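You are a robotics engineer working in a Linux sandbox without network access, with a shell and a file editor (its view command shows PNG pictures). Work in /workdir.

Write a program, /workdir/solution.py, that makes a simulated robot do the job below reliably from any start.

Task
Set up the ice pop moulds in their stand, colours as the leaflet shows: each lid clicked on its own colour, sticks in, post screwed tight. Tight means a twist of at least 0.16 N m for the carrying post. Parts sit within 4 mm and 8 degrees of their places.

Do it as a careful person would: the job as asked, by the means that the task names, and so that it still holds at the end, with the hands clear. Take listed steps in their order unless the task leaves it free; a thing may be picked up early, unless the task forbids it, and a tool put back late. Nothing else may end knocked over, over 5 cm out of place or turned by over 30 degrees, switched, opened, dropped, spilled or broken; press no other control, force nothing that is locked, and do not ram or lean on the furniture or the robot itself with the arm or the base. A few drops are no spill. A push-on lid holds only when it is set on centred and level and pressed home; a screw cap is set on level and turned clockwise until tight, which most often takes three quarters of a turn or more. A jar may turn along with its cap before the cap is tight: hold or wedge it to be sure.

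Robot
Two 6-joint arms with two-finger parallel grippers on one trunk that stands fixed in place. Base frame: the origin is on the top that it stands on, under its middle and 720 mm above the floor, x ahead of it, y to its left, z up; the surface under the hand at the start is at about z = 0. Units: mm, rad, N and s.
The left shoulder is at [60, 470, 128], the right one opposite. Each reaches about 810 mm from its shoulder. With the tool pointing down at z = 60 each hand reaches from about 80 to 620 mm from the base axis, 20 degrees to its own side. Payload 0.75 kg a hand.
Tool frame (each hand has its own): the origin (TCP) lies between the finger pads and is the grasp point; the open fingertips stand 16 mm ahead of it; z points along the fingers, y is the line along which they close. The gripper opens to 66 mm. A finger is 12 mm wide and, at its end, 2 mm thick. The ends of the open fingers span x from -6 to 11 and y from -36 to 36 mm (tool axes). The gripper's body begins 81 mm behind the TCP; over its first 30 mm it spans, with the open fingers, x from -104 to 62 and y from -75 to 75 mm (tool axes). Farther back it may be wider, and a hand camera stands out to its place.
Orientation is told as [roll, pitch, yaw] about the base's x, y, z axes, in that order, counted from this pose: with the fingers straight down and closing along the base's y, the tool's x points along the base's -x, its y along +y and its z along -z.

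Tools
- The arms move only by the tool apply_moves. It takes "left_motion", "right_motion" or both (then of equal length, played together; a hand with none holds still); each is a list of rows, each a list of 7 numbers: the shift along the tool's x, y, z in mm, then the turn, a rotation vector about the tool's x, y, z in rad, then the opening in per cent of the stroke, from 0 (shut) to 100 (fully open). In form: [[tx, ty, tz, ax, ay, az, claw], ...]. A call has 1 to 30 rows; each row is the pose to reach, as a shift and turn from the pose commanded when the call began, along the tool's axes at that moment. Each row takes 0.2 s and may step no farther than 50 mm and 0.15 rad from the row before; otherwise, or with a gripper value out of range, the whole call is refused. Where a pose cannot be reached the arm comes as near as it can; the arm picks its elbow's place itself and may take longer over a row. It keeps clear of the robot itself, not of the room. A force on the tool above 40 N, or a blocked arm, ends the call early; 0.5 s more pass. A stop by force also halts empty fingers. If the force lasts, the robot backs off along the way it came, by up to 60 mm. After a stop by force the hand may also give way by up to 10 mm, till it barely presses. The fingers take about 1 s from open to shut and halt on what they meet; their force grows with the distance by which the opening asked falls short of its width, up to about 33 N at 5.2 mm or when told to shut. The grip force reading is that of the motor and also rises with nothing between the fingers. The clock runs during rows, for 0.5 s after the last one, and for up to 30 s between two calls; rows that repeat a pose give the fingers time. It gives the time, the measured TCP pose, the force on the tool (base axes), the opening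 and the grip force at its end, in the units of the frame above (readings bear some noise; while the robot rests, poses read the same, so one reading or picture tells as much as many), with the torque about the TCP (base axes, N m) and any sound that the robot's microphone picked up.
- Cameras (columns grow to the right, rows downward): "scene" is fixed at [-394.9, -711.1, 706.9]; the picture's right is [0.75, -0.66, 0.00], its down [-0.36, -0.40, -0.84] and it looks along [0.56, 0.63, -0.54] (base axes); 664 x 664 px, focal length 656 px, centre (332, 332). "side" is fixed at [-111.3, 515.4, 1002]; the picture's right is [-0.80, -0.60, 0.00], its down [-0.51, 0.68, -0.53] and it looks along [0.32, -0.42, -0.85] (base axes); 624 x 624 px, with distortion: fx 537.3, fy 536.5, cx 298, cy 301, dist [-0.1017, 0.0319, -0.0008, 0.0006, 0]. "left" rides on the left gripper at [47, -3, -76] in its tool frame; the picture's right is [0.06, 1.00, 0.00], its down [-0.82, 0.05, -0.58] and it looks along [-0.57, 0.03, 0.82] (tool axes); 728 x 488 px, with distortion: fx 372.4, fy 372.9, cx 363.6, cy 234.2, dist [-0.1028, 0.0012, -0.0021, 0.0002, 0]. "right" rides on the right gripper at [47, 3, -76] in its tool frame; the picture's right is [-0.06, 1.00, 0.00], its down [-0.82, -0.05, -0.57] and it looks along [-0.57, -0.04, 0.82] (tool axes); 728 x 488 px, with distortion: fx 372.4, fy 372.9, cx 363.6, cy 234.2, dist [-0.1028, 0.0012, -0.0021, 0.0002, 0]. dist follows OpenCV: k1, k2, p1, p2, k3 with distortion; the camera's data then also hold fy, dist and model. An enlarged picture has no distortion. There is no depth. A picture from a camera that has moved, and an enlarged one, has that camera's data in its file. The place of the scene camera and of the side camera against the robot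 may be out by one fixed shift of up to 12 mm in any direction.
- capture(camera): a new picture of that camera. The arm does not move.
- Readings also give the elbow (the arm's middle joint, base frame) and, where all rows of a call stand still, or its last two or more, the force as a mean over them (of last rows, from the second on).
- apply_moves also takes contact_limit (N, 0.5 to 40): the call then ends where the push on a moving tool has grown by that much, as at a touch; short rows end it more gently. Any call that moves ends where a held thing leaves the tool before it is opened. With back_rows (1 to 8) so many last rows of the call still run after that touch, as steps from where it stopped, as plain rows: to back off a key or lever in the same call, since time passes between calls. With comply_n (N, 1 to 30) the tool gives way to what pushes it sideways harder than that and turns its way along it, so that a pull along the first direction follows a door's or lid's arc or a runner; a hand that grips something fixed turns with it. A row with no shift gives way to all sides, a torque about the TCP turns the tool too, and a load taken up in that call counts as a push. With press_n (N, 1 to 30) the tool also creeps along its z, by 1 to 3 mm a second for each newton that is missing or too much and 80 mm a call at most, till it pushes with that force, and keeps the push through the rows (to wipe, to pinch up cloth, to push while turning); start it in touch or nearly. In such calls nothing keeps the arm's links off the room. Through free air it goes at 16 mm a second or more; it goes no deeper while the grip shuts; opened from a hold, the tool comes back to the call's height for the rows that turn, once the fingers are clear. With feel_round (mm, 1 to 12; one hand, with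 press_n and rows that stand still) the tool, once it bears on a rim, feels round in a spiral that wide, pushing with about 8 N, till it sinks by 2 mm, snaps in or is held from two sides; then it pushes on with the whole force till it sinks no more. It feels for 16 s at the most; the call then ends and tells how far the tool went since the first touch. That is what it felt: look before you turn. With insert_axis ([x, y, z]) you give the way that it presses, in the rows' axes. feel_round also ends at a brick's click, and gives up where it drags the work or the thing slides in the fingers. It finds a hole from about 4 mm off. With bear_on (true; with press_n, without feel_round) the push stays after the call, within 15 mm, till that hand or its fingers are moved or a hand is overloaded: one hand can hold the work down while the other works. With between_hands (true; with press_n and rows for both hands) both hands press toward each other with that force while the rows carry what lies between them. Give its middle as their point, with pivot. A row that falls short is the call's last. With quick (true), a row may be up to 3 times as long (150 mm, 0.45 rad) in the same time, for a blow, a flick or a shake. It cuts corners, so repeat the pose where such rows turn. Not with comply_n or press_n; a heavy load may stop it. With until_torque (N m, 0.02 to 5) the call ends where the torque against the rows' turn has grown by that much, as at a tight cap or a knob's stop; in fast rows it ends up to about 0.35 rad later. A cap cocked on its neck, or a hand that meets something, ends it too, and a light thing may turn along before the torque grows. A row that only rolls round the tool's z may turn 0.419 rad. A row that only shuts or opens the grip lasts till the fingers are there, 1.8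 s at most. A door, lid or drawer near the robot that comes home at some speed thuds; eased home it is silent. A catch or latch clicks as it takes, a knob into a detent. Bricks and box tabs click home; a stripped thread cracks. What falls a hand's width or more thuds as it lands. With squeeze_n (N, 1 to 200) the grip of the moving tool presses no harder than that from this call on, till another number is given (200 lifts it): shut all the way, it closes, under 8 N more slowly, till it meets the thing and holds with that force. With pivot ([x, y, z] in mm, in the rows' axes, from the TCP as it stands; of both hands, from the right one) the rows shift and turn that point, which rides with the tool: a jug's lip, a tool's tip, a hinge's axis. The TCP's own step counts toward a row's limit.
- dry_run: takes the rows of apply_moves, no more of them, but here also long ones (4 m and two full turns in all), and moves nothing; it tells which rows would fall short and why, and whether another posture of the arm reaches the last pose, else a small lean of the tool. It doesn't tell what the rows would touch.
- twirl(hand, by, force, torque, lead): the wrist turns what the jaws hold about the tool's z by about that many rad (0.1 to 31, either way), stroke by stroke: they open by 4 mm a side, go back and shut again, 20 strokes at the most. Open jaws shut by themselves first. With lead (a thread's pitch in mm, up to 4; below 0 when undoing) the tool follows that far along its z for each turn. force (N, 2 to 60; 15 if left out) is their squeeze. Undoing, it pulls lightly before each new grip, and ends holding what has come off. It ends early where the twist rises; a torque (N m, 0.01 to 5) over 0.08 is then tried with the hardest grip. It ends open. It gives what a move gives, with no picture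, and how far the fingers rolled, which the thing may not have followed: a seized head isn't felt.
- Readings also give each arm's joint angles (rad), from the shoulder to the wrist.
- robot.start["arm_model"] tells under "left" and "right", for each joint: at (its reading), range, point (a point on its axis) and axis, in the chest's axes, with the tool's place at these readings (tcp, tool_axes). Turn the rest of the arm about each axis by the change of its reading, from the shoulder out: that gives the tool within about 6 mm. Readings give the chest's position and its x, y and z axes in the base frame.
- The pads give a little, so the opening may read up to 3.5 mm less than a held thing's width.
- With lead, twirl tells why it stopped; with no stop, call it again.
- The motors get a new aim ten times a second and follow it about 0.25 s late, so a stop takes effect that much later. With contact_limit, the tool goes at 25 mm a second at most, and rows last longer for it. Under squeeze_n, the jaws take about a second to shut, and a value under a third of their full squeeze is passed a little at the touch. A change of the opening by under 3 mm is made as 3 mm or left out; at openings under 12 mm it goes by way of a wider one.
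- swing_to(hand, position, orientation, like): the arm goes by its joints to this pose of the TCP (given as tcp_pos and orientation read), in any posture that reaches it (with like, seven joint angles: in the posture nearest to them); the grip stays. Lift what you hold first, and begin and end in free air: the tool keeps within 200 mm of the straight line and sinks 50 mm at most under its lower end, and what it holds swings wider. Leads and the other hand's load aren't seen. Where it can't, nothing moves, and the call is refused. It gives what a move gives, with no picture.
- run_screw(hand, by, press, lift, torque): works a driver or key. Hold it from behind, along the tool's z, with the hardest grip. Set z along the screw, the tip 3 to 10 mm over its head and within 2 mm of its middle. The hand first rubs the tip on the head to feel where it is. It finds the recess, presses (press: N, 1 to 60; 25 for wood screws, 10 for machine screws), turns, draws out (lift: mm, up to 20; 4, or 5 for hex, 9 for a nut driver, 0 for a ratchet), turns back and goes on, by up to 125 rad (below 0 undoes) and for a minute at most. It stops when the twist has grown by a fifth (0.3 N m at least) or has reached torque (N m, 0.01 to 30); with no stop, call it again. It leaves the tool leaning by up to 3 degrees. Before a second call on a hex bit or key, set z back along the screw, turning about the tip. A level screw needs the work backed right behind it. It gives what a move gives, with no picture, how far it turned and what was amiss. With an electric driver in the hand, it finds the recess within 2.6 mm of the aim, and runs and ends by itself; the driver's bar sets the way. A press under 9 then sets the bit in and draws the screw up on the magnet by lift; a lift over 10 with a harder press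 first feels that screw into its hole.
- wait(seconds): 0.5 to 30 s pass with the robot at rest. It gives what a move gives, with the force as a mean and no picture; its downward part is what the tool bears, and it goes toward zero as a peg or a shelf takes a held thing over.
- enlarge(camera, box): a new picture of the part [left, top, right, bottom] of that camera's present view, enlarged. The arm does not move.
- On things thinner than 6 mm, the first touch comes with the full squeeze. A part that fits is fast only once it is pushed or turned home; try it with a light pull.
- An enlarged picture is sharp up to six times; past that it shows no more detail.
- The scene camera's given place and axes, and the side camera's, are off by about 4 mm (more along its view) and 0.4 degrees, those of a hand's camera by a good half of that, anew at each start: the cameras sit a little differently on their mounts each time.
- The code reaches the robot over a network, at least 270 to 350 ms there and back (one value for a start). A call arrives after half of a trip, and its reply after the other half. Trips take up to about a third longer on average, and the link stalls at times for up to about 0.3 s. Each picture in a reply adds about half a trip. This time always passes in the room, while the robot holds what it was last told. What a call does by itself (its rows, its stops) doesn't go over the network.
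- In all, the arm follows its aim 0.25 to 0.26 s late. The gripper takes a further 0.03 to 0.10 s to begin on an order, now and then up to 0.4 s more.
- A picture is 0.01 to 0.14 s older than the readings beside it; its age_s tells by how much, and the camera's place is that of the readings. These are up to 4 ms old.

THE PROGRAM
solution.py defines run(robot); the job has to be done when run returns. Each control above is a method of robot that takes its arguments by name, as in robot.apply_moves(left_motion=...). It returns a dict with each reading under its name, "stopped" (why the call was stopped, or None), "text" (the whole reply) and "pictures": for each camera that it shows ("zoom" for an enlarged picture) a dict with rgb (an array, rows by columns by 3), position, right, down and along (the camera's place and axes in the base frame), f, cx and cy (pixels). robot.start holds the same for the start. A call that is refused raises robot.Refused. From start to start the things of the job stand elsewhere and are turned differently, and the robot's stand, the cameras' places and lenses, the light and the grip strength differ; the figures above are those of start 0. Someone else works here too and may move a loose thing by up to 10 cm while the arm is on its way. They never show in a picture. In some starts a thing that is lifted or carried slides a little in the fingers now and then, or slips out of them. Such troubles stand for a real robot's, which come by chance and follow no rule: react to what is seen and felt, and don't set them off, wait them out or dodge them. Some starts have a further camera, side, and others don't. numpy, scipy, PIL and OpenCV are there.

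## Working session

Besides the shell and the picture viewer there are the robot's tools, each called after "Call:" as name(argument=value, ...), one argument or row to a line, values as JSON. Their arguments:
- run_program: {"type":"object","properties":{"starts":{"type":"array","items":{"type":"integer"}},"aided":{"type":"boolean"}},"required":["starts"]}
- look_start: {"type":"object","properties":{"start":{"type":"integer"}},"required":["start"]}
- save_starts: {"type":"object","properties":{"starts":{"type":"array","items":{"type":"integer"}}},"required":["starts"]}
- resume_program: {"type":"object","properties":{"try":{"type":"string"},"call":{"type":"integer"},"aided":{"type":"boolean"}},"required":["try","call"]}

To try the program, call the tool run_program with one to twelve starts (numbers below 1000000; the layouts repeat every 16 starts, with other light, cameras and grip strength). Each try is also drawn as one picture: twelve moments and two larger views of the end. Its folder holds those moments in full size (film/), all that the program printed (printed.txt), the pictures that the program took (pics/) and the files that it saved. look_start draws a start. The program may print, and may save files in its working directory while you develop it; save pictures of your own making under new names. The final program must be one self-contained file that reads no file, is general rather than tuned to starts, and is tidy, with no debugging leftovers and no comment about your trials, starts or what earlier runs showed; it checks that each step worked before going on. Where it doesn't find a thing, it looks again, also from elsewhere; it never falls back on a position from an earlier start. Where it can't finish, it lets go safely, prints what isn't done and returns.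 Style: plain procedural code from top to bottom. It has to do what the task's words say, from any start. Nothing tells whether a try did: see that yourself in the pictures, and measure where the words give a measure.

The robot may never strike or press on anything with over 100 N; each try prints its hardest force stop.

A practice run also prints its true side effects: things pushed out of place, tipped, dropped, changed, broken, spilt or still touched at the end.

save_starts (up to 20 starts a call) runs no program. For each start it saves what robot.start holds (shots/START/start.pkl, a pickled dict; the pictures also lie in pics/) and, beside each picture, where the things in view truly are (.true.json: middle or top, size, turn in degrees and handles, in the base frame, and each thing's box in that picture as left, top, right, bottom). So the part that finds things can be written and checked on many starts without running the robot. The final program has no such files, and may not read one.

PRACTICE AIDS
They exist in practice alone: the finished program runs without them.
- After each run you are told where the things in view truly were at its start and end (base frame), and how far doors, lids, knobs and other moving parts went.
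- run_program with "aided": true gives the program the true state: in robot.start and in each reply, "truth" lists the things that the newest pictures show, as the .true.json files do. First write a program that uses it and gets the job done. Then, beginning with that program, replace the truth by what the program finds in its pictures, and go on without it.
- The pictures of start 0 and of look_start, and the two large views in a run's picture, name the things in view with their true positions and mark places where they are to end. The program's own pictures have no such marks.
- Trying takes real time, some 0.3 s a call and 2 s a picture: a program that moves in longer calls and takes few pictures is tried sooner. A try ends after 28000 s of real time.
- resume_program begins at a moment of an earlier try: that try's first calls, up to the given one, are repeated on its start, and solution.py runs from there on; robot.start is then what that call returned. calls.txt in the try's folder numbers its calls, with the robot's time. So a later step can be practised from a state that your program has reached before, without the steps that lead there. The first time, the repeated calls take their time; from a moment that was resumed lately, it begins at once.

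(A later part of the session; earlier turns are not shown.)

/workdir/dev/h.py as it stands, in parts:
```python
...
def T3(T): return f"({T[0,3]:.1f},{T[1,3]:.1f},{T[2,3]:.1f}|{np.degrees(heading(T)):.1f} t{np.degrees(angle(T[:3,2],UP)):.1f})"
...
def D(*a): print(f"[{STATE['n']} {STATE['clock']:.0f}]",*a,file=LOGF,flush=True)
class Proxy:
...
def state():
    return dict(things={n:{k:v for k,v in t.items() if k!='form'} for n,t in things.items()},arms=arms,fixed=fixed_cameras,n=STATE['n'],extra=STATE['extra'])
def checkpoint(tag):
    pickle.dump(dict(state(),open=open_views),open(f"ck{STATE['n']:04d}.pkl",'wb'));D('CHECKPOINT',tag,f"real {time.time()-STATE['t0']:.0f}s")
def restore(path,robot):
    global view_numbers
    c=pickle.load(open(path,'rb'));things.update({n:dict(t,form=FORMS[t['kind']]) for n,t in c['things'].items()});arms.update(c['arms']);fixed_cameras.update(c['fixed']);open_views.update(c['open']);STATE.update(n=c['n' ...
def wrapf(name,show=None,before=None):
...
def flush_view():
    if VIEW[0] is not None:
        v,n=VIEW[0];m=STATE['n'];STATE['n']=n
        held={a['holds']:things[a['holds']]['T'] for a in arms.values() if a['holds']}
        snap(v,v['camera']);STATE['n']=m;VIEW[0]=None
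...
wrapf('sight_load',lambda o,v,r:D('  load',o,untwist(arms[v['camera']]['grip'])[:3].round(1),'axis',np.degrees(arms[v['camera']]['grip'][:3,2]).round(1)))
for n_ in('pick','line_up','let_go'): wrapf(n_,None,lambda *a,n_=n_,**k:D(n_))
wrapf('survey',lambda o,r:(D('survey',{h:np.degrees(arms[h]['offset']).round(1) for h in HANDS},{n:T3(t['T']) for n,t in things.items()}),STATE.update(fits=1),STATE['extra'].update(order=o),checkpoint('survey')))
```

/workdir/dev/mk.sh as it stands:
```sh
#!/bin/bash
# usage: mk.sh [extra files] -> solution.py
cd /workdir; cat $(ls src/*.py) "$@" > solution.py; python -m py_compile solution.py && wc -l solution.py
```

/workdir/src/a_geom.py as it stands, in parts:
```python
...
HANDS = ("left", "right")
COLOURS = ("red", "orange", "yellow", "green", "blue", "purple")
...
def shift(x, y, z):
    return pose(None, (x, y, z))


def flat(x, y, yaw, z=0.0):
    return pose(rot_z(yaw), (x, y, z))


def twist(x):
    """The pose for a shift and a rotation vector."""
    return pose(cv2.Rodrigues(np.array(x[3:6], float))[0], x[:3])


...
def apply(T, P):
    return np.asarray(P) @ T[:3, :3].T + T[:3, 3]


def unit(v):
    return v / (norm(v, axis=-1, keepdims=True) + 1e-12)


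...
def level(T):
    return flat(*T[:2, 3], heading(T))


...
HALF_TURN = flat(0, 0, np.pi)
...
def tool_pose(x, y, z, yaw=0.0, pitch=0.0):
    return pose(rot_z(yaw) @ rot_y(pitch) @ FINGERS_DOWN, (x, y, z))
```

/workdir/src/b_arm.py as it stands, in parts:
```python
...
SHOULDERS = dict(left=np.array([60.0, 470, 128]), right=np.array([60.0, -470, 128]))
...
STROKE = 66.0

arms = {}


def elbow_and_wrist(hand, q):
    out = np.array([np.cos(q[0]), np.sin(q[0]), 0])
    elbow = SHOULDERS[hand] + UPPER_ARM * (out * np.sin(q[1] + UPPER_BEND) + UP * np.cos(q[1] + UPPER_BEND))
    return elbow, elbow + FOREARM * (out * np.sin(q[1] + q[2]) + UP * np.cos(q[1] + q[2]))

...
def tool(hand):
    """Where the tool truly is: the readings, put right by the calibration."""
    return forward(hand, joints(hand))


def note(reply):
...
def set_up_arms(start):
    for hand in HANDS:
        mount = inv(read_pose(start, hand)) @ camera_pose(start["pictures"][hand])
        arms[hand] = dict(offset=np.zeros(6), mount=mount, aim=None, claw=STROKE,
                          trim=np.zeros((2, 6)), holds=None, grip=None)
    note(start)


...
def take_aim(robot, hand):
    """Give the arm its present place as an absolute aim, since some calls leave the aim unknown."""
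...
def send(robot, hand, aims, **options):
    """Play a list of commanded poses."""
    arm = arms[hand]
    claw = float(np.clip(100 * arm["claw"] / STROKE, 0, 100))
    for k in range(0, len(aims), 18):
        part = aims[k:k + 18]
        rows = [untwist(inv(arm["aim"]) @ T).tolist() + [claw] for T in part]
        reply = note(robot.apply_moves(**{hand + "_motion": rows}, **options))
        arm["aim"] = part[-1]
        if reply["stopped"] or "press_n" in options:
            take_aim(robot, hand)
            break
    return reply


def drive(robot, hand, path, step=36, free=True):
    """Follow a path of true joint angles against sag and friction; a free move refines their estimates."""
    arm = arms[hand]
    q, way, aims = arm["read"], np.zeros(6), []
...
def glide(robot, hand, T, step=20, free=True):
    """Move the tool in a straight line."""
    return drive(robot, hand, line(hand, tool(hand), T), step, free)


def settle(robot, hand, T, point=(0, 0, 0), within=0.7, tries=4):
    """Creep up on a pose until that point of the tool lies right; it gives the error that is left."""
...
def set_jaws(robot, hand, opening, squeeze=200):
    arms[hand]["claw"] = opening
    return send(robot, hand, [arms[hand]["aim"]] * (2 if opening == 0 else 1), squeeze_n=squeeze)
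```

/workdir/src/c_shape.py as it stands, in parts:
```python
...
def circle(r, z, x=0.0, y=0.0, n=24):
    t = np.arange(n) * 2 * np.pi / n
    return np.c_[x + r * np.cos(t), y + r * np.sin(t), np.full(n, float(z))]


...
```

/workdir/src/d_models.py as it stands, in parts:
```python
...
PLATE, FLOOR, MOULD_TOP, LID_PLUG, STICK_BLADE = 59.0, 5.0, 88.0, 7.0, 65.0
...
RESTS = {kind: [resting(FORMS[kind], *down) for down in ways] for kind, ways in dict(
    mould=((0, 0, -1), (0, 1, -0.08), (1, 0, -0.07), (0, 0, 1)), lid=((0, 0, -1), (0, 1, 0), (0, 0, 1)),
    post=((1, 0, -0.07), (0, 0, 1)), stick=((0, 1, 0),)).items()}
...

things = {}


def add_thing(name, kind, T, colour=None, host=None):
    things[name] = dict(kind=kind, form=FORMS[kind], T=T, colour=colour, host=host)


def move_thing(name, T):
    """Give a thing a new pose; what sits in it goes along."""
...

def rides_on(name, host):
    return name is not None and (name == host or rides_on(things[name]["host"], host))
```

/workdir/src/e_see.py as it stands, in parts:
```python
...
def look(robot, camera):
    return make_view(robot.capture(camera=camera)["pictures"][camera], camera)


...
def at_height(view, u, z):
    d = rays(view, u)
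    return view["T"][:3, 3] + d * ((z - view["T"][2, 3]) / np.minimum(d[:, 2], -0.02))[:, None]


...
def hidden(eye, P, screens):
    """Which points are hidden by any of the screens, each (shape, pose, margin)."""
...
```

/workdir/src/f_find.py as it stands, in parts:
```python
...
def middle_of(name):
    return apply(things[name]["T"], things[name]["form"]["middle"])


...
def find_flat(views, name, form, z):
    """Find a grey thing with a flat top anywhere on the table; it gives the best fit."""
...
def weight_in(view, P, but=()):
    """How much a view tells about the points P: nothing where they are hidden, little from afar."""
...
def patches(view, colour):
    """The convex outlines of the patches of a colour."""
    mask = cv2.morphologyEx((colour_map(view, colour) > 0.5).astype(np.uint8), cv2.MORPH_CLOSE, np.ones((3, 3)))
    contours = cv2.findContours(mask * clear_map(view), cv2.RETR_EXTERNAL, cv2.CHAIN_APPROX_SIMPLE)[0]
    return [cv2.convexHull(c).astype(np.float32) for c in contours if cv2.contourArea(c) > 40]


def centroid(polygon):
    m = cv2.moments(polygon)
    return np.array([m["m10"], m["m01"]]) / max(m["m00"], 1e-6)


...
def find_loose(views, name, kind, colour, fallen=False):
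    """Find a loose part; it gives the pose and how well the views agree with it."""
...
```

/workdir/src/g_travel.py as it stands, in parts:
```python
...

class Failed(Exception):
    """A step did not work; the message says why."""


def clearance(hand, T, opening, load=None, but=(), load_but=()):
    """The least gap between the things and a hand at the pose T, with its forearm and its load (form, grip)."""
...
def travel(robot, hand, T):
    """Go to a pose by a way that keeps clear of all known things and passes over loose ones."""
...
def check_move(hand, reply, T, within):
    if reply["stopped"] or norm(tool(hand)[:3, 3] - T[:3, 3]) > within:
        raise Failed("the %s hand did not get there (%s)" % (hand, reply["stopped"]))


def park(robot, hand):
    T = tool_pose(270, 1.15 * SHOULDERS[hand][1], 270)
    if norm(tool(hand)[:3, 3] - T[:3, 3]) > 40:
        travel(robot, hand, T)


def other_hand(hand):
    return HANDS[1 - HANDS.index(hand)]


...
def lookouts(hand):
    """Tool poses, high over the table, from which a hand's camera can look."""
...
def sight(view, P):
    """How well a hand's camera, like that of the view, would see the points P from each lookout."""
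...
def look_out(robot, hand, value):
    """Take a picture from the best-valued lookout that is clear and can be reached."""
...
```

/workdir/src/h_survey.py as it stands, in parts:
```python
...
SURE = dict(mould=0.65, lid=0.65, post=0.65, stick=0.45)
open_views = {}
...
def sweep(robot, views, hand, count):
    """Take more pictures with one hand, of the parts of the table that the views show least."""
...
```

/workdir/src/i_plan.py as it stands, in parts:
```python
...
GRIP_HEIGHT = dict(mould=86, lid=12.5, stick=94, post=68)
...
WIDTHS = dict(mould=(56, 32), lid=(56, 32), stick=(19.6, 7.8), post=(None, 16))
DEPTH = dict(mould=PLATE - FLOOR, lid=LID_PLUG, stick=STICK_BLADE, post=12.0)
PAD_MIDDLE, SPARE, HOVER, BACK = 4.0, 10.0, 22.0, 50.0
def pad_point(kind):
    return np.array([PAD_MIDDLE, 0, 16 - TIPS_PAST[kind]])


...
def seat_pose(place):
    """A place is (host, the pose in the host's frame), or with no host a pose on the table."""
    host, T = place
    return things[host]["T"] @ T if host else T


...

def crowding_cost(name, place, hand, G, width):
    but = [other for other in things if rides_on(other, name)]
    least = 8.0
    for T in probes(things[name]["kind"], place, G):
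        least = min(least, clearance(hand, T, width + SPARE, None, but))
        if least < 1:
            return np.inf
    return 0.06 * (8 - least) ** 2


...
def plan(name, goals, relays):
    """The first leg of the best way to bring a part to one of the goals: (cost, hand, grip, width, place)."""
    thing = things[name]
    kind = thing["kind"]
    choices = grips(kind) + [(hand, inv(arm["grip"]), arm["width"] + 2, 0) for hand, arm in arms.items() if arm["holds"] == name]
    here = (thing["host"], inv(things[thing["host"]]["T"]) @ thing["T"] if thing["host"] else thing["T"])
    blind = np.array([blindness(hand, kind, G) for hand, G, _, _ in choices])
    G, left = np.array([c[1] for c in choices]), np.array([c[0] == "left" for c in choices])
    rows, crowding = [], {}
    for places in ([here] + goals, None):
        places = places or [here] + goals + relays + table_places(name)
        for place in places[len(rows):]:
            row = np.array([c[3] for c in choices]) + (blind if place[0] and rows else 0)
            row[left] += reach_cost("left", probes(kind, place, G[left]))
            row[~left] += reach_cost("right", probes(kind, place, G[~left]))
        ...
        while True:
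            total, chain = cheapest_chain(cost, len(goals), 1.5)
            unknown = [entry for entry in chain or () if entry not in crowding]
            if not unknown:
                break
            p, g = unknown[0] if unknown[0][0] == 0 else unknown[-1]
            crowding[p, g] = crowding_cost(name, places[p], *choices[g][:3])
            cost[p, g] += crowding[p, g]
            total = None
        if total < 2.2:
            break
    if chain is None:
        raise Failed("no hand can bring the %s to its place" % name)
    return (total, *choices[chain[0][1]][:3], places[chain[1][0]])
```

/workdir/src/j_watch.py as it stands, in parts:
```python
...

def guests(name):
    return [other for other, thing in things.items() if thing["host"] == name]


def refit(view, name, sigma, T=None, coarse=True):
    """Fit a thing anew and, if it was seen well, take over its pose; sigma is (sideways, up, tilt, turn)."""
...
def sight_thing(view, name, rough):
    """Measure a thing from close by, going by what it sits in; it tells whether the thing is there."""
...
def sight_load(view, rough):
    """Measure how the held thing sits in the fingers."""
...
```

View /workdir/v/a.png

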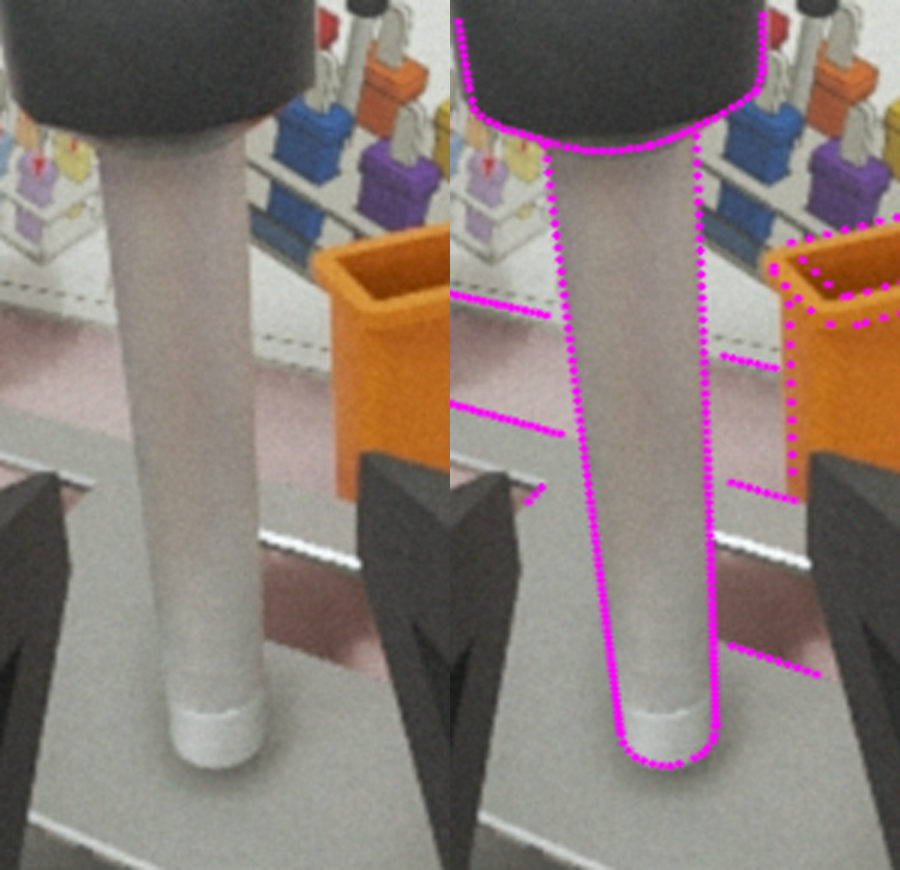

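```bash
cd /workdir; tail -2 runs/015_start0/calls.txt; cat > dev/exp8.py <<'E'
def run(robot):
    robot=Proxy(robot)
    restore('/workdir/runs/015_start0/ck0099.pkl',robot);STATE['fits']=1
    move_thing('post',things['stand']['T']@shift(0,0,65))
    hand='left';park(robot,'right');arms[hand]['claw']=44
    def top(up): 
        p=things['post']['T'][:3,3];return tool_pose(p[0],p[1],p[2]+105+16+up,-1.1)
    travel(robot,hand,top(45));v=look(robot,hand);sight_thing(v,'stand',True);refit(v,'post',(.5,3,.01,.01));D(T3(inv(things['stand']['T'])@things['post']['T']))
    glide(robot,hand,top(0));v=look(robot,hand);sight_thing(v,'stand',False);refit(v,'post',(.5,3,.01,.01));D(T3(inv(things['stand']['T'])@things['post']['T']))
    settle(robot,hand,top(0));checkpoint('knob')
    for k in range(5):
        r=note(robot.twirl(hand=hand,by=3.2,force=20,torque=0.25,lead=2.0));D(r['left_torque'],r['left_ft_force'],T3(tool(hand)),arms[hand]['width'],arms[hand]['read'])
        v=look(robot,hand);sight_thing(v,'stand',True);refit(v,'post',(.5,3,.01,.01));D(T3(things['stand']['T']),T3(inv(things['stand']['T'])@things['post']['T']));flush_view()
E
dev/mk.sh dev/h.py dev/exp8.py
```

```text
98 261.7 s capture
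99 262.9 s capture
1679 solution.py
```

Call:
resume_program(
  try="015_start0",
  call=99,
)

```text
start 0: the program ran to its end; ended at 311 s after 20 calls; force stops 0; side effects: none; picture: runs/016_start0/film.png
truly, at the start (base frame, mm): red mould middle [398.0, 266.0, 44.0], turned -159.0 degrees; pop stick middle [248.0, -193.0, 61.0], turned -90.0 degrees; orange mould middle [404.0, 80.0, 44.0], turned 138.0 degrees; pop stick middle [247.0, -238.0, 61.0], turned -90.0 degrees; yellow mould middle [124.0, 104.0, 44.0], turned 21.0 degrees; pop stick middle [247.0, -283.0, 61.0], turned -90.0 degrees; green mould middle [42.0, 201.0, 44.0], turned -144.0 degrees; pop stick middle [204.0, -192.0, 61.0], turned -90.0 degrees; blue mould middle [167.0, 277.0, 44.0], turned -99.0 degrees; pop stick middle [203.0, -237.0, 61.0], turned -90.0 degrees; purple mould middle [478.0, 407.0, 44.0], turned -164.0 degrees; pop stick middle [203.0, -282.0, 61.0], turned -90.0 degrees; red lid middle [87.0, -20.0, 9.0], turned -76.0 degrees; orange lid middle [459.0, -351.0, 9.0], turned -86.0 degrees; yellow lid middle [407.0, -13.0, 9.0], turned 176.0 degrees; green lid middle [476.0, -250.0, 9.0], turned -59.0 degrees
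truly, at the end (base frame, mm): red mould middle [398.0, 266.0, 44.0], turned -159.0 degrees; pop stick middle [248.0, -193.0, 61.0], turned -90.0 degrees; orange mould middle [404.0, 80.0, 44.0], turned 138.0 degrees; pop stick middle [247.0, -238.0, 61.0], turned -90.0 degrees; yellow mould middle [124.0, 104.0, 44.0], turned 21.0 degrees; pop stick middle [247.0, -283.0, 61.0], turned -90.0 degrees; green mould middle [42.0, 201.0, 44.0], turned -144.0 degrees; pop stick middle [204.0, -192.0, 61.0], turned -90.0 degrees; blue mould middle [167.0, 277.0, 44.0], turned -99.0 degrees; pop stick middle [203.0, -237.0, 61.0], turned -90.0 degrees; purple mould middle [478.0, 407.0, 44.0], turned -164.0 degrees; pop stick middle [203.0, -282.0, 61.0], turned -90.0 degrees; red lid middle [87.0, -20.0, 9.0], turned -76.0 degrees; orange lid middle [459.0, -351.0, 9.0], turned -86.0 degrees; yellow lid middle [407.0, -13.0, 9.0], turned 176.0 degrees; green lid middle [476.0, -250.0, 9.0], turned -59.0 degrees
```

```bash
cd /workdir; cat runs/016_start0/dev.txt | cut -c1-400; python dev/show.py 016_start0:l7 -c 4 -s 0.6
```

```text
[105 283]     fit stand q1.00 n234 seen0.25 [1.2 1.9 0.3] [ 0.5 -0.7 -0.2]
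[105 283]     fit post q0.04 n5 seen0.77 [0. 0. 0.] [ 0. -0. -0.]
[105 283] (0.0,0.0,65.0|-0.0 t0.0)
[107 287]     fit stand q1.00 n239 seen0.20 [-0.4 -0.6  0.1] [ 0.5 -0.8 -0. ]
[107 287]     fit post q0.14 n26 seen0.81 [0.3 0.1 1.8] [-0.3  0.5 -0. ]
[107 287] (0.0,-0.0,65.0|0.0 t0.0)
[109 292]   settle [ 0.  -0.2  0.5] F [ 0.7 -4.   0.2]
[109 292] CHECKPOINT knob real 38s
[110 295]   !! twirl the jaws are shut, and hold nothing {'fingers rolled': 0.0, 'strokes': 0}
[110 295]   text ['fingers rolled: 0.0', 'strokes: 0', 'stopped: the jaws are shut, and hold nothing']
[110 295] [-0.08, 0.03, 0.03] [2.5, -4.0, 1.1] (274.9,68.2,186.6|117.1 t179.7) 0.0 [-1.08  0.34  1.25  0.03  1.56  0.03]
[111 295]     fit stand q0.97 n233 seen0.20 [-0.9 -0.5  0. ] [ 0.4 -1.  -0. ]
[111 295]     fit post q0.12 n10 seen0.38 [0. 0. 0.] [-0.1  0.1 -0. ]
[111 295] (275.8,68.7,0.1|89.5 t1.1) (0.0,-0.0,65.0|-0.0 t0.0)
[112 299]   !! twirl the jaws are shut, and hold nothing {'fingers rolled': 0.0, 'strokes': 0}
[112 299]   text ['fingers rolled: 0.0', 'strokes: 0', 'stopped: the jaws are shut, and hold nothing']
[112 299] [-0.1, 0.08, 0.01] [0.9, -3.3, 0.4] (274.9,68.4,186.8|117.1 t179.7) 0.0 [-1.08  0.33  1.25  0.03  1.56  0.03]
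[113 299]     fit stand q0.97 n234 seen0.20 [-1.1 -0.4  0. ] [ 0.3 -1.  -0.1]
[113 299]     fit post q0.13 n13 seen0.43 [ 0.1 -0.   0.4] [-0.2  0.1 -0. ]
[113 299] (275.7,68.6,0.1|89.4 t1.0) (0.0,-0.0,65.0|-0.0 t0.0)
[114 303]   !! twirl the jaws are shut, and hold nothing {'fingers rolled': 0.0, 'strokes': 0}
[114 303]   text ['fingers rolled: 0.0', 'strokes: 0', 'stopped: the jaws are shut, and hold nothing']
[114 303] [-0.06, 0.0, 0.01] [0.9, -2.7, 0.3] (275.0,68.5,187.0|117.1 t179.7) 0.0 [-1.08  0.33  1.25  0.03  1.56  0.03]
[115 303]     fit stand q0.97 n234 seen0.20 [-1.  -0.2  0.1] [ 0.4 -1.   0.1]
[115 303]     fit post q0.13 n11 seen0.38 [-0.1  0.1 -3.9] [-0.2  0.   0. ]
[115 303] (275.7,68.8,0.1|89.4 t1.1) (0.0,-0.0,65.0|-0.0 t0.0)
[116 307]   !! twirl the jaws are shut, and hold nothing {'fingers rolled': 0.0, 'strokes': 0}
[116 307]   text ['fingers rolled: 0.0', 'strokes: 0', 'stopped: the jaws are shut, and hold nothing']
[116 307] [-0.09, 0.03, -0.01] [1.0, -1.7, -0.9] (275.1,68.5,187.2|117.1 t179.7) 0.0 [-1.08  0.33  1.25  0.03  1.56  0.03]
[117 307]     fit stand q0.98 n238 seen0.20 [-1.  -0.6  0.1] [ 0.5 -0.9  0. ]
[117 307]     fit post q0.01 n1 seen0.41 [-0.  -0.1  0.6] [-0.2  0.1 -0. ]
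[117 307] (275.7,68.7,0.1|89.4 t1.1) (0.0,-0.0,65.0|-0.0 t0.0)
[118 310]   !! twirl the jaws are shut, and hold nothing {'fingers rolled': 0.0, 'strokes': 0}
[118 310]   text ['fingers rolled: 0.0', 'strokes: 0', 'stopped: the jaws are shut, and hold nothing']
[118 310] [-0.04, 0.0, 0.02] [1.4, -2.3, 0.0] (275.1,68.6,187.4|117.1 t179.7) 0.0 [-1.08  0.33  1.25  0.03  1.56  0.03]
[119 310]     fit stand q0.97 n234 seen0.20 [-1.1 -0.4  0.3] [ 0.6 -0.9  0. ]
[119 310]     fit post q0.01 n1 seen0.38 [-0.1  0.1 -4.6] [-0.1 -0.1  0. ]
[119 310] (275.5,68.9,0.3|89.5 t1.0) (-0.0,-0.0,65.0|0.0 t0.0)
```

View /workdir/v/a.png

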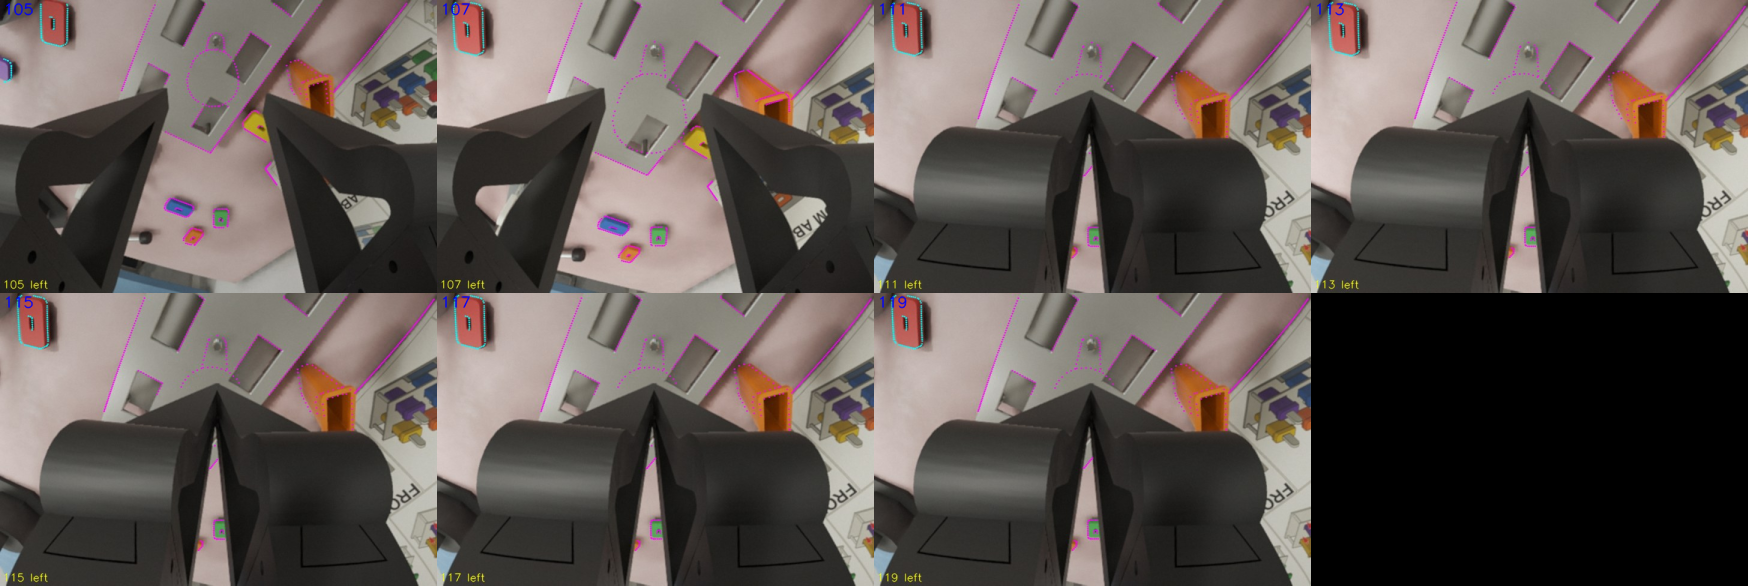

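```bash
cd /workdir; sed -n '68,84p' runs/015_start0/calls.txt | tr '\n' ';'; echo; sed -n '68,84p' runs/016_start0/calls.txt | tr '\n' ';'; echo; head -3 runs/016_start0/calls.txt; ls runs/016_start0/film runs/016_start0/pics | head -40 | tr '\n' ' '; python -c "
import cv2;i=cv2.imread('runs/016_start0/film.png');print(i.shape);cv2.imwrite('v/a.png',cv2.resize(i,None,fx=.8,fy=.8,interpolation=cv2.INTER_AREA))"
```

```text
68 194.1 s apply_moves;69 197.2 s apply_moves;70 197.5 s capture;71 202.7 s apply_moves;72 205.7 s apply_moves;73 210.1 s apply_moves;74 214.0 s apply_moves;75 214.4 s capture;76 217.3 s apply_moves;77 217.7 s capture;78 219.9 s apply_moves;79 221.4 s apply_moves;80 223.5 s apply_moves;81 228.3 s apply_moves;82 232.8 s apply_moves;83 237.4 s apply_moves;84 240.8 s apply_moves;
68 194.1 s apply_moves;69 197.2 s apply_moves;70 197.5 s capture;71 202.7 s apply_moves;72 205.7 s apply_moves;73 210.1 s apply_moves;74 214.0 s apply_moves;75 214.4 s capture;76 217.3 s apply_moves;77 217.7 s capture;78 219.9 s apply_moves;79 221.4 s apply_moves;80 223.5 s apply_moves;81 228.3 s apply_moves;82 232.8 s apply_moves;83 237.4 s apply_moves;84 240.9 s apply_moves;
1 1.0 s swing_to
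2 5.6 s apply_moves
3 7.2 s apply_moves
runs/016_start0/film: 00_197s.png 01_210s.png 02_210s.png 03_221s.png 04_237s.png 05_250s.png 06_250s.png 07_263s.png 08_280s.png 09_295s.png 10_295s.png 11_311s.png  runs/016_start0/pics: 129_scene.json 129_scene.png 136_left.json 136_left.png 138_left.json 138_left.png 143_left.json 143_left.png 145_left.json 145_left.png 147_left.json 147_left.png 149_left.json 149_left.png 151_left.json 151_left.png (1000, 1280, 3)
```

View /workdir/v/a.png

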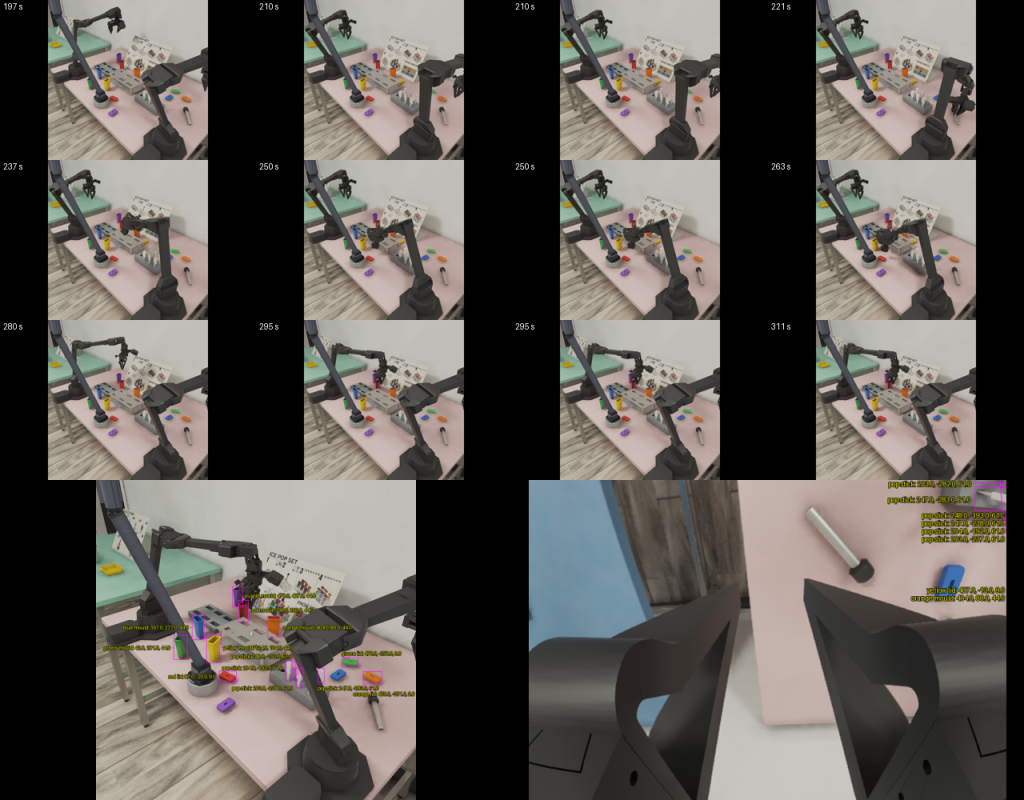

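```bash
cd /workdir; python - <<'E'
p='src/b_arm.py';s=open(p).read()
s=s.replace('''arms = {}

''','''arms = {}


class Failed(Exception):
    """A step did not work; the message says why."""

''')
s=s.replace('''        if reply["stopped"] or "press_n" in options:
            take_aim(robot, hand)
            break
    return reply
''','''        if reply["stopped"] or "press_n" in options:
            take_aim(robot, hand)
            break
    if arm["holds"] and arm["width"] < 0.5 * arm["span"]:
        name, arm["holds"] = arm["holds"], None
        lose(name, True)
        raise Failed("the %s slipped out of the fingers" % name)
    return reply
''').replace('holds=None, grip=None)','holds=None, grip=None, span=0.0)')
open(p,'w').write(s)
p='src/g_travel.py';s=open(p).read()
s=s.replace('''class Failed(Exception):
    """A step did not work; the message says why."""


''','')
open(p,'w').write(s)
p='src/d_models.py';s=open(p).read()
s=s.replace('things = {}\n','things = {}\nlost = {}\n').replace('''def rides_on(''','''def lose(name, fallen):
    """Note that a part is no longer where it was, and whether it fell."""
    lost[name] = dict(things.pop(name), fallen=fallen)


def guests(name):
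    return [other for other, thing in things.items() if thing["host"] == name]


def rides_on(''')
open(p,'w').write(s)
p='src/i_plan.py';s=open(p).read()
s=s.replace('post=12.0)','post=6.0)').replace('arm["width"] + 2, 0)','arm["span"], 0)').replace('            total = None\n','')
open(p,'w').write(s)
p='src/j_watch.py';s=open(p).read()
s=s.replace('''def guests(name):
    return [other for other, thing in things.items() if thing["host"] == name]


''','')
s+='''def is_loose(name):
    thing = things[name]
    return thing["kind"] in RESTS and thing["host"] is None and all(arm["holds"] != name for arm in arms.values())


def strays(view):
    """The colours of those patches on the table that no known thing explains."""
    found = []
    for colour in COLOURS:
        known = [(t["form"], t["T"], 8.0) for t in things.values() if t["colour"] == colour or t["kind"] in ("leaflet", "stand")]
        for patch in patches(view, colour):
            spot = at_height(view, centroid(patch), 0)
            if cv2.contourArea(patch) > 400 and norm(spot - view["T"][:3, 3]) < 330 and spot[0, 0] > -60 \\
                    and not hidden(view["T"][:3, 3], spot, known)[0]:
                found.append(colour)
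    return found


def sight_neighbours(view, name):
    """Measure the loose parts round a thing anew; those that have been moved count as lost."""
    for other in [n for n in things if n != name and is_loose(n) and norm(middle_of(n) - middle_of(name)) < 140]:
        thing = things[other]
        in_view = (weight_in(view, apply(thing["T"], thing["form"]["paint"]), [other]) > 0).mean()
        if in_view > 0.6 and not sight_thing(view, other, True):
            lose(other, False)
    for colour in strays(view):
        for other in [n for n in things if n != name and is_loose(n) and things[n]["colour"] == colour]:
            lose(other, False)


def recall_part(views, name):
    """Enter a lost part again if the views show it."""
    part = lost[name]
    T, sure = find_loose(views, name, part["kind"], part["colour"], part["fallen"])
    if sure > SURE[part["kind"]]:
        add_thing(name, part["kind"], T, part["colour"])
        del lost[name]


def nearer_hand(point):
    """The hand to look at a point with: the nearer one, unless it holds something."""
    return min(HANDS, key=lambda hand: norm(point - SHOULDERS[hand]) + 400 * bool(arms[hand]["holds"]))


def look_about(robot, point, count):
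    """Look at the table round a point, from one side after another; after each look it yields the views so far."""
    hand = nearer_hand(point)
    P = np.vstack([circle(r, 15, *point[:2], n=6 + r // 10) for r in (10, 50, 100, 150)])
    table, seen, views = sight(open_views[hand], P), np.zeros(len(P)), []
    for _ in range(count):
        k, view = look_out(robot, hand, table @ 0.4 ** seen)
        views.append(view)
        seen += np.minimum(3 * table[k], 1)
        table[norm(lookouts(hand)[:, :3, 3] - lookouts(hand)[k, :3, 3], axis=1) < 5] = 0
        yield views


def find_again(robot, name):
    """Look for a lost part, first round its last place and then all over the table."""
    for views in look_about(robot, apply(lost[name]["T"], lost[name]["form"]["middle"]), 4):
        if len(views) > 1:
            recall_part(views, name)
        if name not in lost:
            return
    for hand in HANDS:
        if not arms[hand]["holds"]:
            sweep(robot, views, hand, 5)
            recall_part(views + [look(robot, camera) for camera in fixed_cameras], name)
            if name not in lost:
                return
    raise Failed("the %s cannot be found" % name)


def find_holder_again(robot, name):
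    """Look for the stand or the block round its last place, and take its contents along."""
    old = things[name]["T"]
    for views in look_about(robot, old[:3, 3], 4):
        if sight_thing(views[-1], name, True):
            return
        inside = {other: things.pop(other) for other in [n for n in things if n != name and rides_on(n, name)]}
        found = find_flat(views, name, things[name]["form"], PLATE if name == "stand" else 41)
        things.update(inside)
        if found["quality"] > 0.55 and norm(found["T"][:3, 3] - old[:3, 3]) < 150:
            T = level(found["T"])
            move_thing(name, T @ HALF_TURN if name == "stand" and T[:3, 0] @ old[:3, 0] < 0 else T)
            return
    raise Failed("the %s cannot be found" % name)


'''
open(p,'w').write(s)
E
cat > src/k_act.py <<'E'
# ---------------------------------------------------------------- picking and placing

def squared_up(grip, kind):
    """The pose of a part in the tool's frame once the fingers have centred and straightened it."""
    axis = abs(grip[1, :2]).argmax()
    across = grip[:3, axis] * np.sign(grip[1, axis])
    if kind == "post":
        across = unit(np.array([0, 1, 0]) - grip[1, 2] * grip[:3, 2])
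    point = apply(grip, (0, 0, GRIP_HEIGHT[kind]))
    return shift(point[0], 0, point[2]) @ twist(np.r_[0, 0, 0, np.cross(across, (0, 1, 0))]) @ shift(*-point) @ grip


def holder_of(name):
    return holder_of(things[name]["host"]) if things[name]["host"] else name


def place_of(name):
    host = things[name]["host"]
    return host, inv(things[host]["T"]) @ things[name]["T"] if host else things[name]["T"]


def back_off(robot, hand):
    glide(robot, hand, tool(hand) @ shift(0, 0, -BACK))


def missed(robot, name):
    """Deal with a thing that is not where it was."""
    holder = holder_of(name)
    if holder in ("stand", "block"):
        find_holder_again(robot, holder)
    else:
        lose(name, False)
    return Failed("the %s is not where it was" % name)


def pick(robot, hand, name, G, width):
    thing, arm = things[name], arms[hand]
    kind, opening = thing["kind"], min(width + SPARE, STROKE)
    park(robot, other_hand(hand))
    arm["claw"] = opening
    travel(robot, hand, thing["T"] @ G @ shift(0, 0, -BACK))
    view = look(robot, hand)
    if not sight_thing(view, name, True):
        raise missed(robot, name)
    sight_neighbours(view, name)
    for other in list(lost):
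        recall_part([view], other)
    if crowding_cost(name, place_of(name), hand, G, width, -1) == np.inf:
        raise Failed("there is no room for that grip on the %s" % name)
    at = thing["T"] @ G
    if norm(apply(inv(at), tool(hand)[:3, 3])[:2]) > 2.5:
        glide(robot, hand, at @ shift(0, 0, -0.7 * BACK))
    check_move(hand, glide(robot, hand, at), at, 6)
    if not sight_thing(look(robot, hand), name, False):
        back_off(robot, hand)
        raise Failed("the %s is not between the fingers" % name)
    settle(robot, hand, thing["T"] @ G, pad_point(kind), 0.9, 2)
    grip = squared_up(inv(tool(hand)) @ thing["T"], kind)
    set_jaws(robot, hand, 0)
    if not width - 5 < arm["width"] < width + 2:
        set_jaws(robot, hand, opening)
        back_off(robot, hand)
        raise Failed("the fingers did not close on the %s" % name)
    up = shift(0, 0, (DEPTH[kind] if thing["host"] else 0) + HOVER) @ tool(hand)
    arm.update(holds=name, grip=grip, span=width)
    thing["host"] = None
    check_move(hand, glide(robot, hand, up, 12, False), up, 10)


def over(hand, place, height):
    """The tool's pose that holds its load at that height over a place."""
    return shift(0, 0, height) @ seat_pose(place) @ inv(arms[hand]["grip"])


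def height_over(hand, place):
    return apply(tool(hand), arms[hand]["grip"][:3, 3])[2] - seat_pose(place)[2, 3]


def line_up(robot, hand, place, entry):
    """Bring the load's foot just over a place, guided by the hand's camera."""
    arm = arms[hand]
    travel(robot, hand, over(hand, place, entry + HOVER))
    for height, rough in ((6, True), (3, False)):
        view = look(robot, hand)
        if not sight_load(view, rough):
            raise Failed("the %s cannot be made out in the hand" % arm["holds"])
        if place[0] and not sight_thing(view, place[0], rough) and rough:
            raise missed(robot, place[0])
        settle(robot, hand, over(hand, place, entry + height), arm["grip"][:3, 3], 1.0 if rough else 0.7, 3)


def lower(robot, hand, place, height, slack):
    """Lower the load to a height over its place; it tells whether it got there."""
    reply = glide(robot, hand, over(hand, place, height), 10, False)
    return not reply["stopped"] and height_over(hand, place) < height + slack


def let_go(robot, hand, place):
    arm = arms[hand]
    name, arm["holds"] = arm["holds"], None
    set_jaws(robot, hand, min(arm["span"] + SPARE, STROKE))
    things[name]["host"] = place[0]
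    move_thing(name, seat_pose(place))
    back_off(robot, hand)


def press(robot, hand, force):
    """Push straight down with that force."""
    aim = arms[hand]["aim"]
    return send(robot, hand, [aim] * 10, press_n=force, insert_axis=(-aim[2, :3]).tolist())


def put(robot, hand, place):
    name = arms[hand]["holds"]
    kind = things[name]["kind"]
    entry = DEPTH[kind] if place[0] else 0
    line_up(robot, hand, place, entry)
    steps = dict(mould=(entry - 14, 0), lid=(1,), stick=(entry - 8, 0), post=(-1,))[kind] if place[0] else (-1,)
    for height in steps:
        if not lower(robot, hand, place, height, 4.5):
            glide(robot, hand, over(hand, place, entry + HOVER), 12, False)
            raise Failed("the %s did not go in" % name)
    if kind == "lid" and place[0]:
        press(robot, hand, 22)
    let_go(robot, hand, place)
    if not sight_thing(look(robot, hand), name, True):
        lose(name, True)
        raise Failed("the %s did not stay in its place" % name)


def bring(robot, name, goals, relays=()):
    """Bring a part to one of its goals, by way of other places if need be; it gives the hand that put it there."""
    for _ in range(9):
        try:
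            while lost:
                find_again(robot, next(iter(lost)))
            _, hand, G, width, place = plan(name, goals, list(relays))
            if arms[hand]["holds"] != name:
                pick(robot, hand, name, G, width)
            put(robot, hand, place)
            if any(place is goal for goal in goals):
                return hand
        except Failed as trouble:
            print(trouble)
    raise Failed("the %s is not in its place" % name)


E
python - <<'E'
p='/workdir/src/i_plan.py';s=open(p).read()
s=s.replace('def crowding_cost(name, place, hand, G, width):','def crowding_cost(name, place, hand, G, width, needed=1):').replace('if least < 1:','if least < needed:')
s=s.replace('''    here = (thing["host"], inv(things[thing["host"]]["T"]) @ thing["T"] if thing["host"] else thing["T"])
''','''    here = place_of(name)
''')
open(p,'w').write(s)
p='/workdir/dev/h.py';s=open(p).read()
s=s.replace("arms=arms,fixed","lost={n:{k:v for k,v in t.items() if k!='form'} for n,t in lost.items()},arms=arms,fixed").replace("STATE.update(n=c['n']","[a.setdefault('span',0) for a in arms.values()];STATE.update(n=c['n']")
s=s.replace("for n_ in('pick','line_up','let_go')","for n_ in('pick','line_up','let_go','find_again','find_holder_again')")
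s+='''wrapf('lose',None,lambda n,f:D('LOST',n,f))
wrapf('recall_part',lambda o,v,n:D('  recall',n,T3(things[n]['T']) if n in things else None))
wrapf('lower',lambda o,r,h,p,z,s:D('  lower',z,'->',round(height_over(h,p),1),o,'F',arms[h]['force']))
wrapf('press',lambda o,r,h,f:D('  press',f,T3(tool(h)),'F',o[h+'_ft_force']),lambda r,h,f:D('  before',T3(tool(h))))
wrapf('put');wrapf('travel')
wrapf('bring',lambda o,r,n,*a:(flush_view(),checkpoint('brought '+n)))
'''
open(p,'w').write(s)
E
cat > dev/exp8.py <<'E'
def run(robot):
    robot=Proxy(robot)
    restore('/workdir/runs/013_start0/ck0070.pkl',robot);STATE['fits']=1
    bring(robot,'post',[('stand',flat(0,0,y,PLATE+6)) for y in np.radians(np.arange(0,360,15))])
    hand='left';park(robot,'right');arms[hand]['claw']=44
    def top(up): 
        p=things['post']['T'][:3,3];return tool_pose(p[0],p[1],p[2]+105+16+up,-1.1)
    travel(robot,hand,top(45));v=look(robot,hand);sight_thing(v,'stand',True);refit(v,'post',(.5,3,.01,.01));D(T3(inv(things['stand']['T'])@things['post']['T']))
    glide(robot,hand,top(0));v=look(robot,hand);sight_thing(v,'stand',False);refit(v,'post',(.5,3,.01,.01));D(T3(inv(things['stand']['T'])@things['post']['T']))
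    settle(robot,hand,top(0));checkpoint('knob')
    for k in range(5):
        r=note(robot.twirl(hand=hand,by=3.2,force=20,torque=0.25,lead=2.0));D(r['left_torque'],r['left_ft_force'],T3(tool(hand)),arms[hand]['width'],arms[hand]['read'])
        v=look(robot,hand);sight_thing(v,'stand',True);refit(v,'post',(.5,3,.01,.01));D(T3(things['stand']['T']),T3(inv(things['stand']['T'])@things['post']['T']));flush_view()
E
dev/mk.sh dev/h.py dev/exp8.py
```

```text
1859 solution.py
```

Call:
resume_program(
  try="013_start0",
  call=70,
)

```text
start 0: the program ran to its end; ended at 346 s after 42 calls; force stops 0; side effects: none; picture: runs/017_start0/film.png
truly, at the start (base frame, mm): red mould middle [398.0, 266.0, 44.0], turned -159.0 degrees; pop stick middle [248.0, -193.0, 61.0], turned -90.0 degrees; orange mould middle [404.0, 80.0, 44.0], turned 138.0 degrees; pop stick middle [247.0, -238.0, 61.0], turned -90.0 degrees; yellow mould middle [124.0, 104.0, 44.0], turned 21.0 degrees; pop stick middle [247.0, -283.0, 61.0], turned -90.0 degrees; green mould middle [42.0, 201.0, 44.0], turned -144.0 degrees; pop stick middle [204.0, -192.0, 61.0], turned -90.0 degrees; blue mould middle [167.0, 277.0, 44.0], turned -99.0 degrees; pop stick middle [203.0, -237.0, 61.0], turned -90.0 degrees; purple mould middle [478.0, 407.0, 44.0], turned -164.0 degrees; pop stick middle [203.0, -282.0, 61.0], turned -90.0 degrees; red lid middle [87.0, -20.0, 9.0], turned -76.0 degrees; orange lid middle [459.0, -351.0, 9.0], turned -86.0 degrees; yellow lid middle [407.0, -13.0, 9.0], turned 176.0 degrees; green lid middle [476.0, -250.0, 9.0], turned -59.0 degrees
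truly, at the end (base frame, mm): red mould middle [398.0, 266.0, 44.0], turned -159.0 degrees; pop stick middle [248.0, -193.0, 61.0], turned -90.0 degrees; orange mould middle [404.0, 80.0, 44.0], turned 138.0 degrees; pop stick middle [247.0, -238.0, 61.0], turned -90.0 degrees; yellow mould middle [124.0, 104.0, 44.0], turned 21.0 degrees; pop stick middle [247.0, -283.0, 61.0], turned -90.0 degrees; green mould middle [42.0, 201.0, 44.0], turned -144.0 degrees; pop stick middle [204.0, -192.0, 61.0], turned -90.0 degrees; blue mould middle [167.0, 277.0, 44.0], turned -99.0 degrees; pop stick middle [203.0, -237.0, 61.0], turned -90.0 degrees; purple mould middle [478.0, 407.0, 44.0], turned -164.0 degrees; pop stick middle [203.0, -282.0, 61.0], turned -90.0 degrees; red lid middle [87.0, -20.0, 9.0], turned -76.0 degrees; orange lid middle [459.0, -351.0, 9.0], turned -86.0 degrees; yellow lid middle [407.0, -13.0, 9.0], turned 176.0 degrees; green lid middle [476.0, -250.0, 9.0], turned -59.0 degrees
```

```bash
cd /workdir; cat runs/017_start0/dev.txt | grep -v ' fit stand' | cut -c1-300; python dev/show.py 017_start0:l8 -c 4 -s 0.6
```

```text
[70 0] plan post (269.5,-492.0,8.2|117.2 t86.1) 3.4 right y76 stand (274.6,68.3,65.0|29.4 t0.0)
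[70 0] pick
[75 214]     fit post q0.80 n141 seen0.68 [-0.6  2.4  0.6] [-0.1 -0.  -2.4]
[77 218]     fit post q0.86 n146 seen0.65 [1.2 0.7 1.5] [ 1.7  0.2 -0.1]
[78 221]   settle [ 0.1 -0.1 -0.4] F [-5.9 -0.2 -2.7]
[79 222]   jaws right 0 -> 14.7 33.5
[80 224] line_up
[85 242]     fit post q0.85 n124 seen0.56 [ 0.2  0.  -0.4] [-0.2 -0.1  0.2]
[85 242]   load True [-61.8  -0.2  24.6] axis [ 55.6   0.1 -13.7]
[86 245]   settle [-0.6  0.6 -0.1] F [ 0.6  7.6 -1.4]
[87 245]     fit post q0.77 n113 seen0.56 [-0.1 -0.   0.2] [-0.2 -0.1 -0. ]
[87 245]   load True [-62.   -0.1  24.6] axis [ 55.6   0.1 -13.6]
[90 251]   settle [-0.5  0.   1.3] F [-1.5  5.6  0.9]
[91 253]   lower -1 -> 3.3 True F [-1.3 -1.9  0. ]
[91 253] let_go
[92 254]   jaws right 26.0 -> 25.8 0.0
[94 257]     fit post q0.79 n143 seen0.70 [-0.2  0.  -0.1] [-0.1  0.2  0. ]
[94 257] CHECKPOINT brought post real 37s
[100 278]     fit post q0.87 n109 seen0.76 [1.  1.  2.5] [-0.4  0.5 -0. ]
[100 278] (0.4,-0.1,67.4|-60.0 t0.9)
[102 282]     fit post q0.84 n157 seen0.80 [-0.2  0.4  1.2] [ 0.1 -0.  -0. ]
[102 282] (0.9,0.1,68.6|-60.0 t0.8)
[102 282]   settle [ 0.  -0.4 -0.4] F [ 0.8 -0.5 -1.6]
[102 282] CHECKPOINT knob real 47s
[103 328]   !! twirl the force on the tool changed by as much as was asked; the commanded pose is now the measured one {'fingers rolled': 2.635, 'strokes': 3}
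[103 328]   text ['stopped: the force on the tool changed by as much as was asked; the commanded pose is now the measured one', 'fingers rolled: 2.635', 'strokes: 3']
[103 328] [-0.31, -0.21, -0.01] [-4.3, 9.9, -7.6] (273.9,68.5,225.0|-56.8 t179.8) 66.0 [-1.09  0.34  1.11  0.04  1.69  3.06]
[104 328]     fit post q0.79 n103 seen0.75 [-1.3 -2.4  0.6] [ 1.8 -0.6 -0. ]
[104 328] (274.5,67.8,-0.3|89.5 t0.9) (0.6,0.7,69.2|-60.0 t1.4)
[105 334]   !! twirl the jaws are shut, and hold nothing {'fingers rolled': 0.0, 'strokes': 0}
[105 334]   text ['fingers rolled: 0.0', 'strokes: 0', 'stopped: the jaws are shut, and hold nothing']
[105 334] [-0.15, -0.05, -0.07] [0.1, 0.5, -1.6] (273.8,69.0,227.0|-56.8 t179.7) 0.0 [-1.09  0.34  1.11  0.04  1.7   3.06]
[106 334]     fit post q0.89 n85 seen0.55 [ 0.1 -0.3  1. ] [-1.2 -0.5  0.1]
[106 334] (274.4,68.1,-0.2|89.4 t1.1) (-1.1,0.1,70.2|-59.9 t0.5)
[107 338]   !! twirl the jaws are shut, and hold nothing {'fingers rolled': 0.0, 'strokes': 0}
[107 338]   text ['fingers rolled: 0.0', 'strokes: 0', 'stopped: the jaws are shut, and hold nothing']
[107 338] [-0.17, 0.0, -0.03] [1.3, -0.1, -0.7] (273.7,68.9,227.4|-56.8 t179.7) 0.0 [-1.09  0.34  1.11  0.04  1.7   3.06]
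[108 338]     fit post q0.92 n88 seen0.55 [ 0.5  1.2 -0.4] [-0.3  0.3  0. ]
[108 338] (274.7,67.2,0.6|89.6 t0.9) (-0.2,-0.1,69.9|-59.8 t0.2)
[109 342]   !! twirl the jaws are shut, and hold nothing {'fingers rolled': 0.0, 'strokes': 0}
[109 342]   text ['fingers rolled: 0.0', 'strokes: 0', 'stopped: the jaws are shut, and hold nothing']
[109 342] [-0.12, 0.0, -0.02] [1.3, -0.8, -0.3] (273.3,68.9,227.6|-56.8 t179.7) 0.0 [-1.09  0.34  1.11  0.04  1.7   3.06]
[110 342]     fit post q0.92 n88 seen0.55 [ 0.2 -0.  -0.3] [0.1 0.1 0.1]
[110 342] (274.4,67.1,0.6|89.6 t0.8) (-0.2,-0.2,69.6|-59.7 t0.1)
[111 345]   !! twirl the jaws are shut, and hold nothing {'fingers rolled': 0.0, 'strokes': 0}
[111 345]   text ['fingers rolled: 0.0', 'strokes: 0', 'stopped: the jaws are shut, and hold nothing']
[111 345] [-0.07, -0.01, 0.02] [0.8, -1.3, -1.5] (273.2,68.9,227.8|-56.8 t179.7) 0.0 [-1.09  0.34  1.11  0.04  1.7   3.06]
[112 345]     fit post q0.92 n89 seen0.56 [-0.   0.1 -0. ] [-0.  -0.   0.1]
[112 345] (274.3,67.2,0.5|89.6 t0.8) (-0.1,-0.2,69.5|-59.6 t0.1)
```

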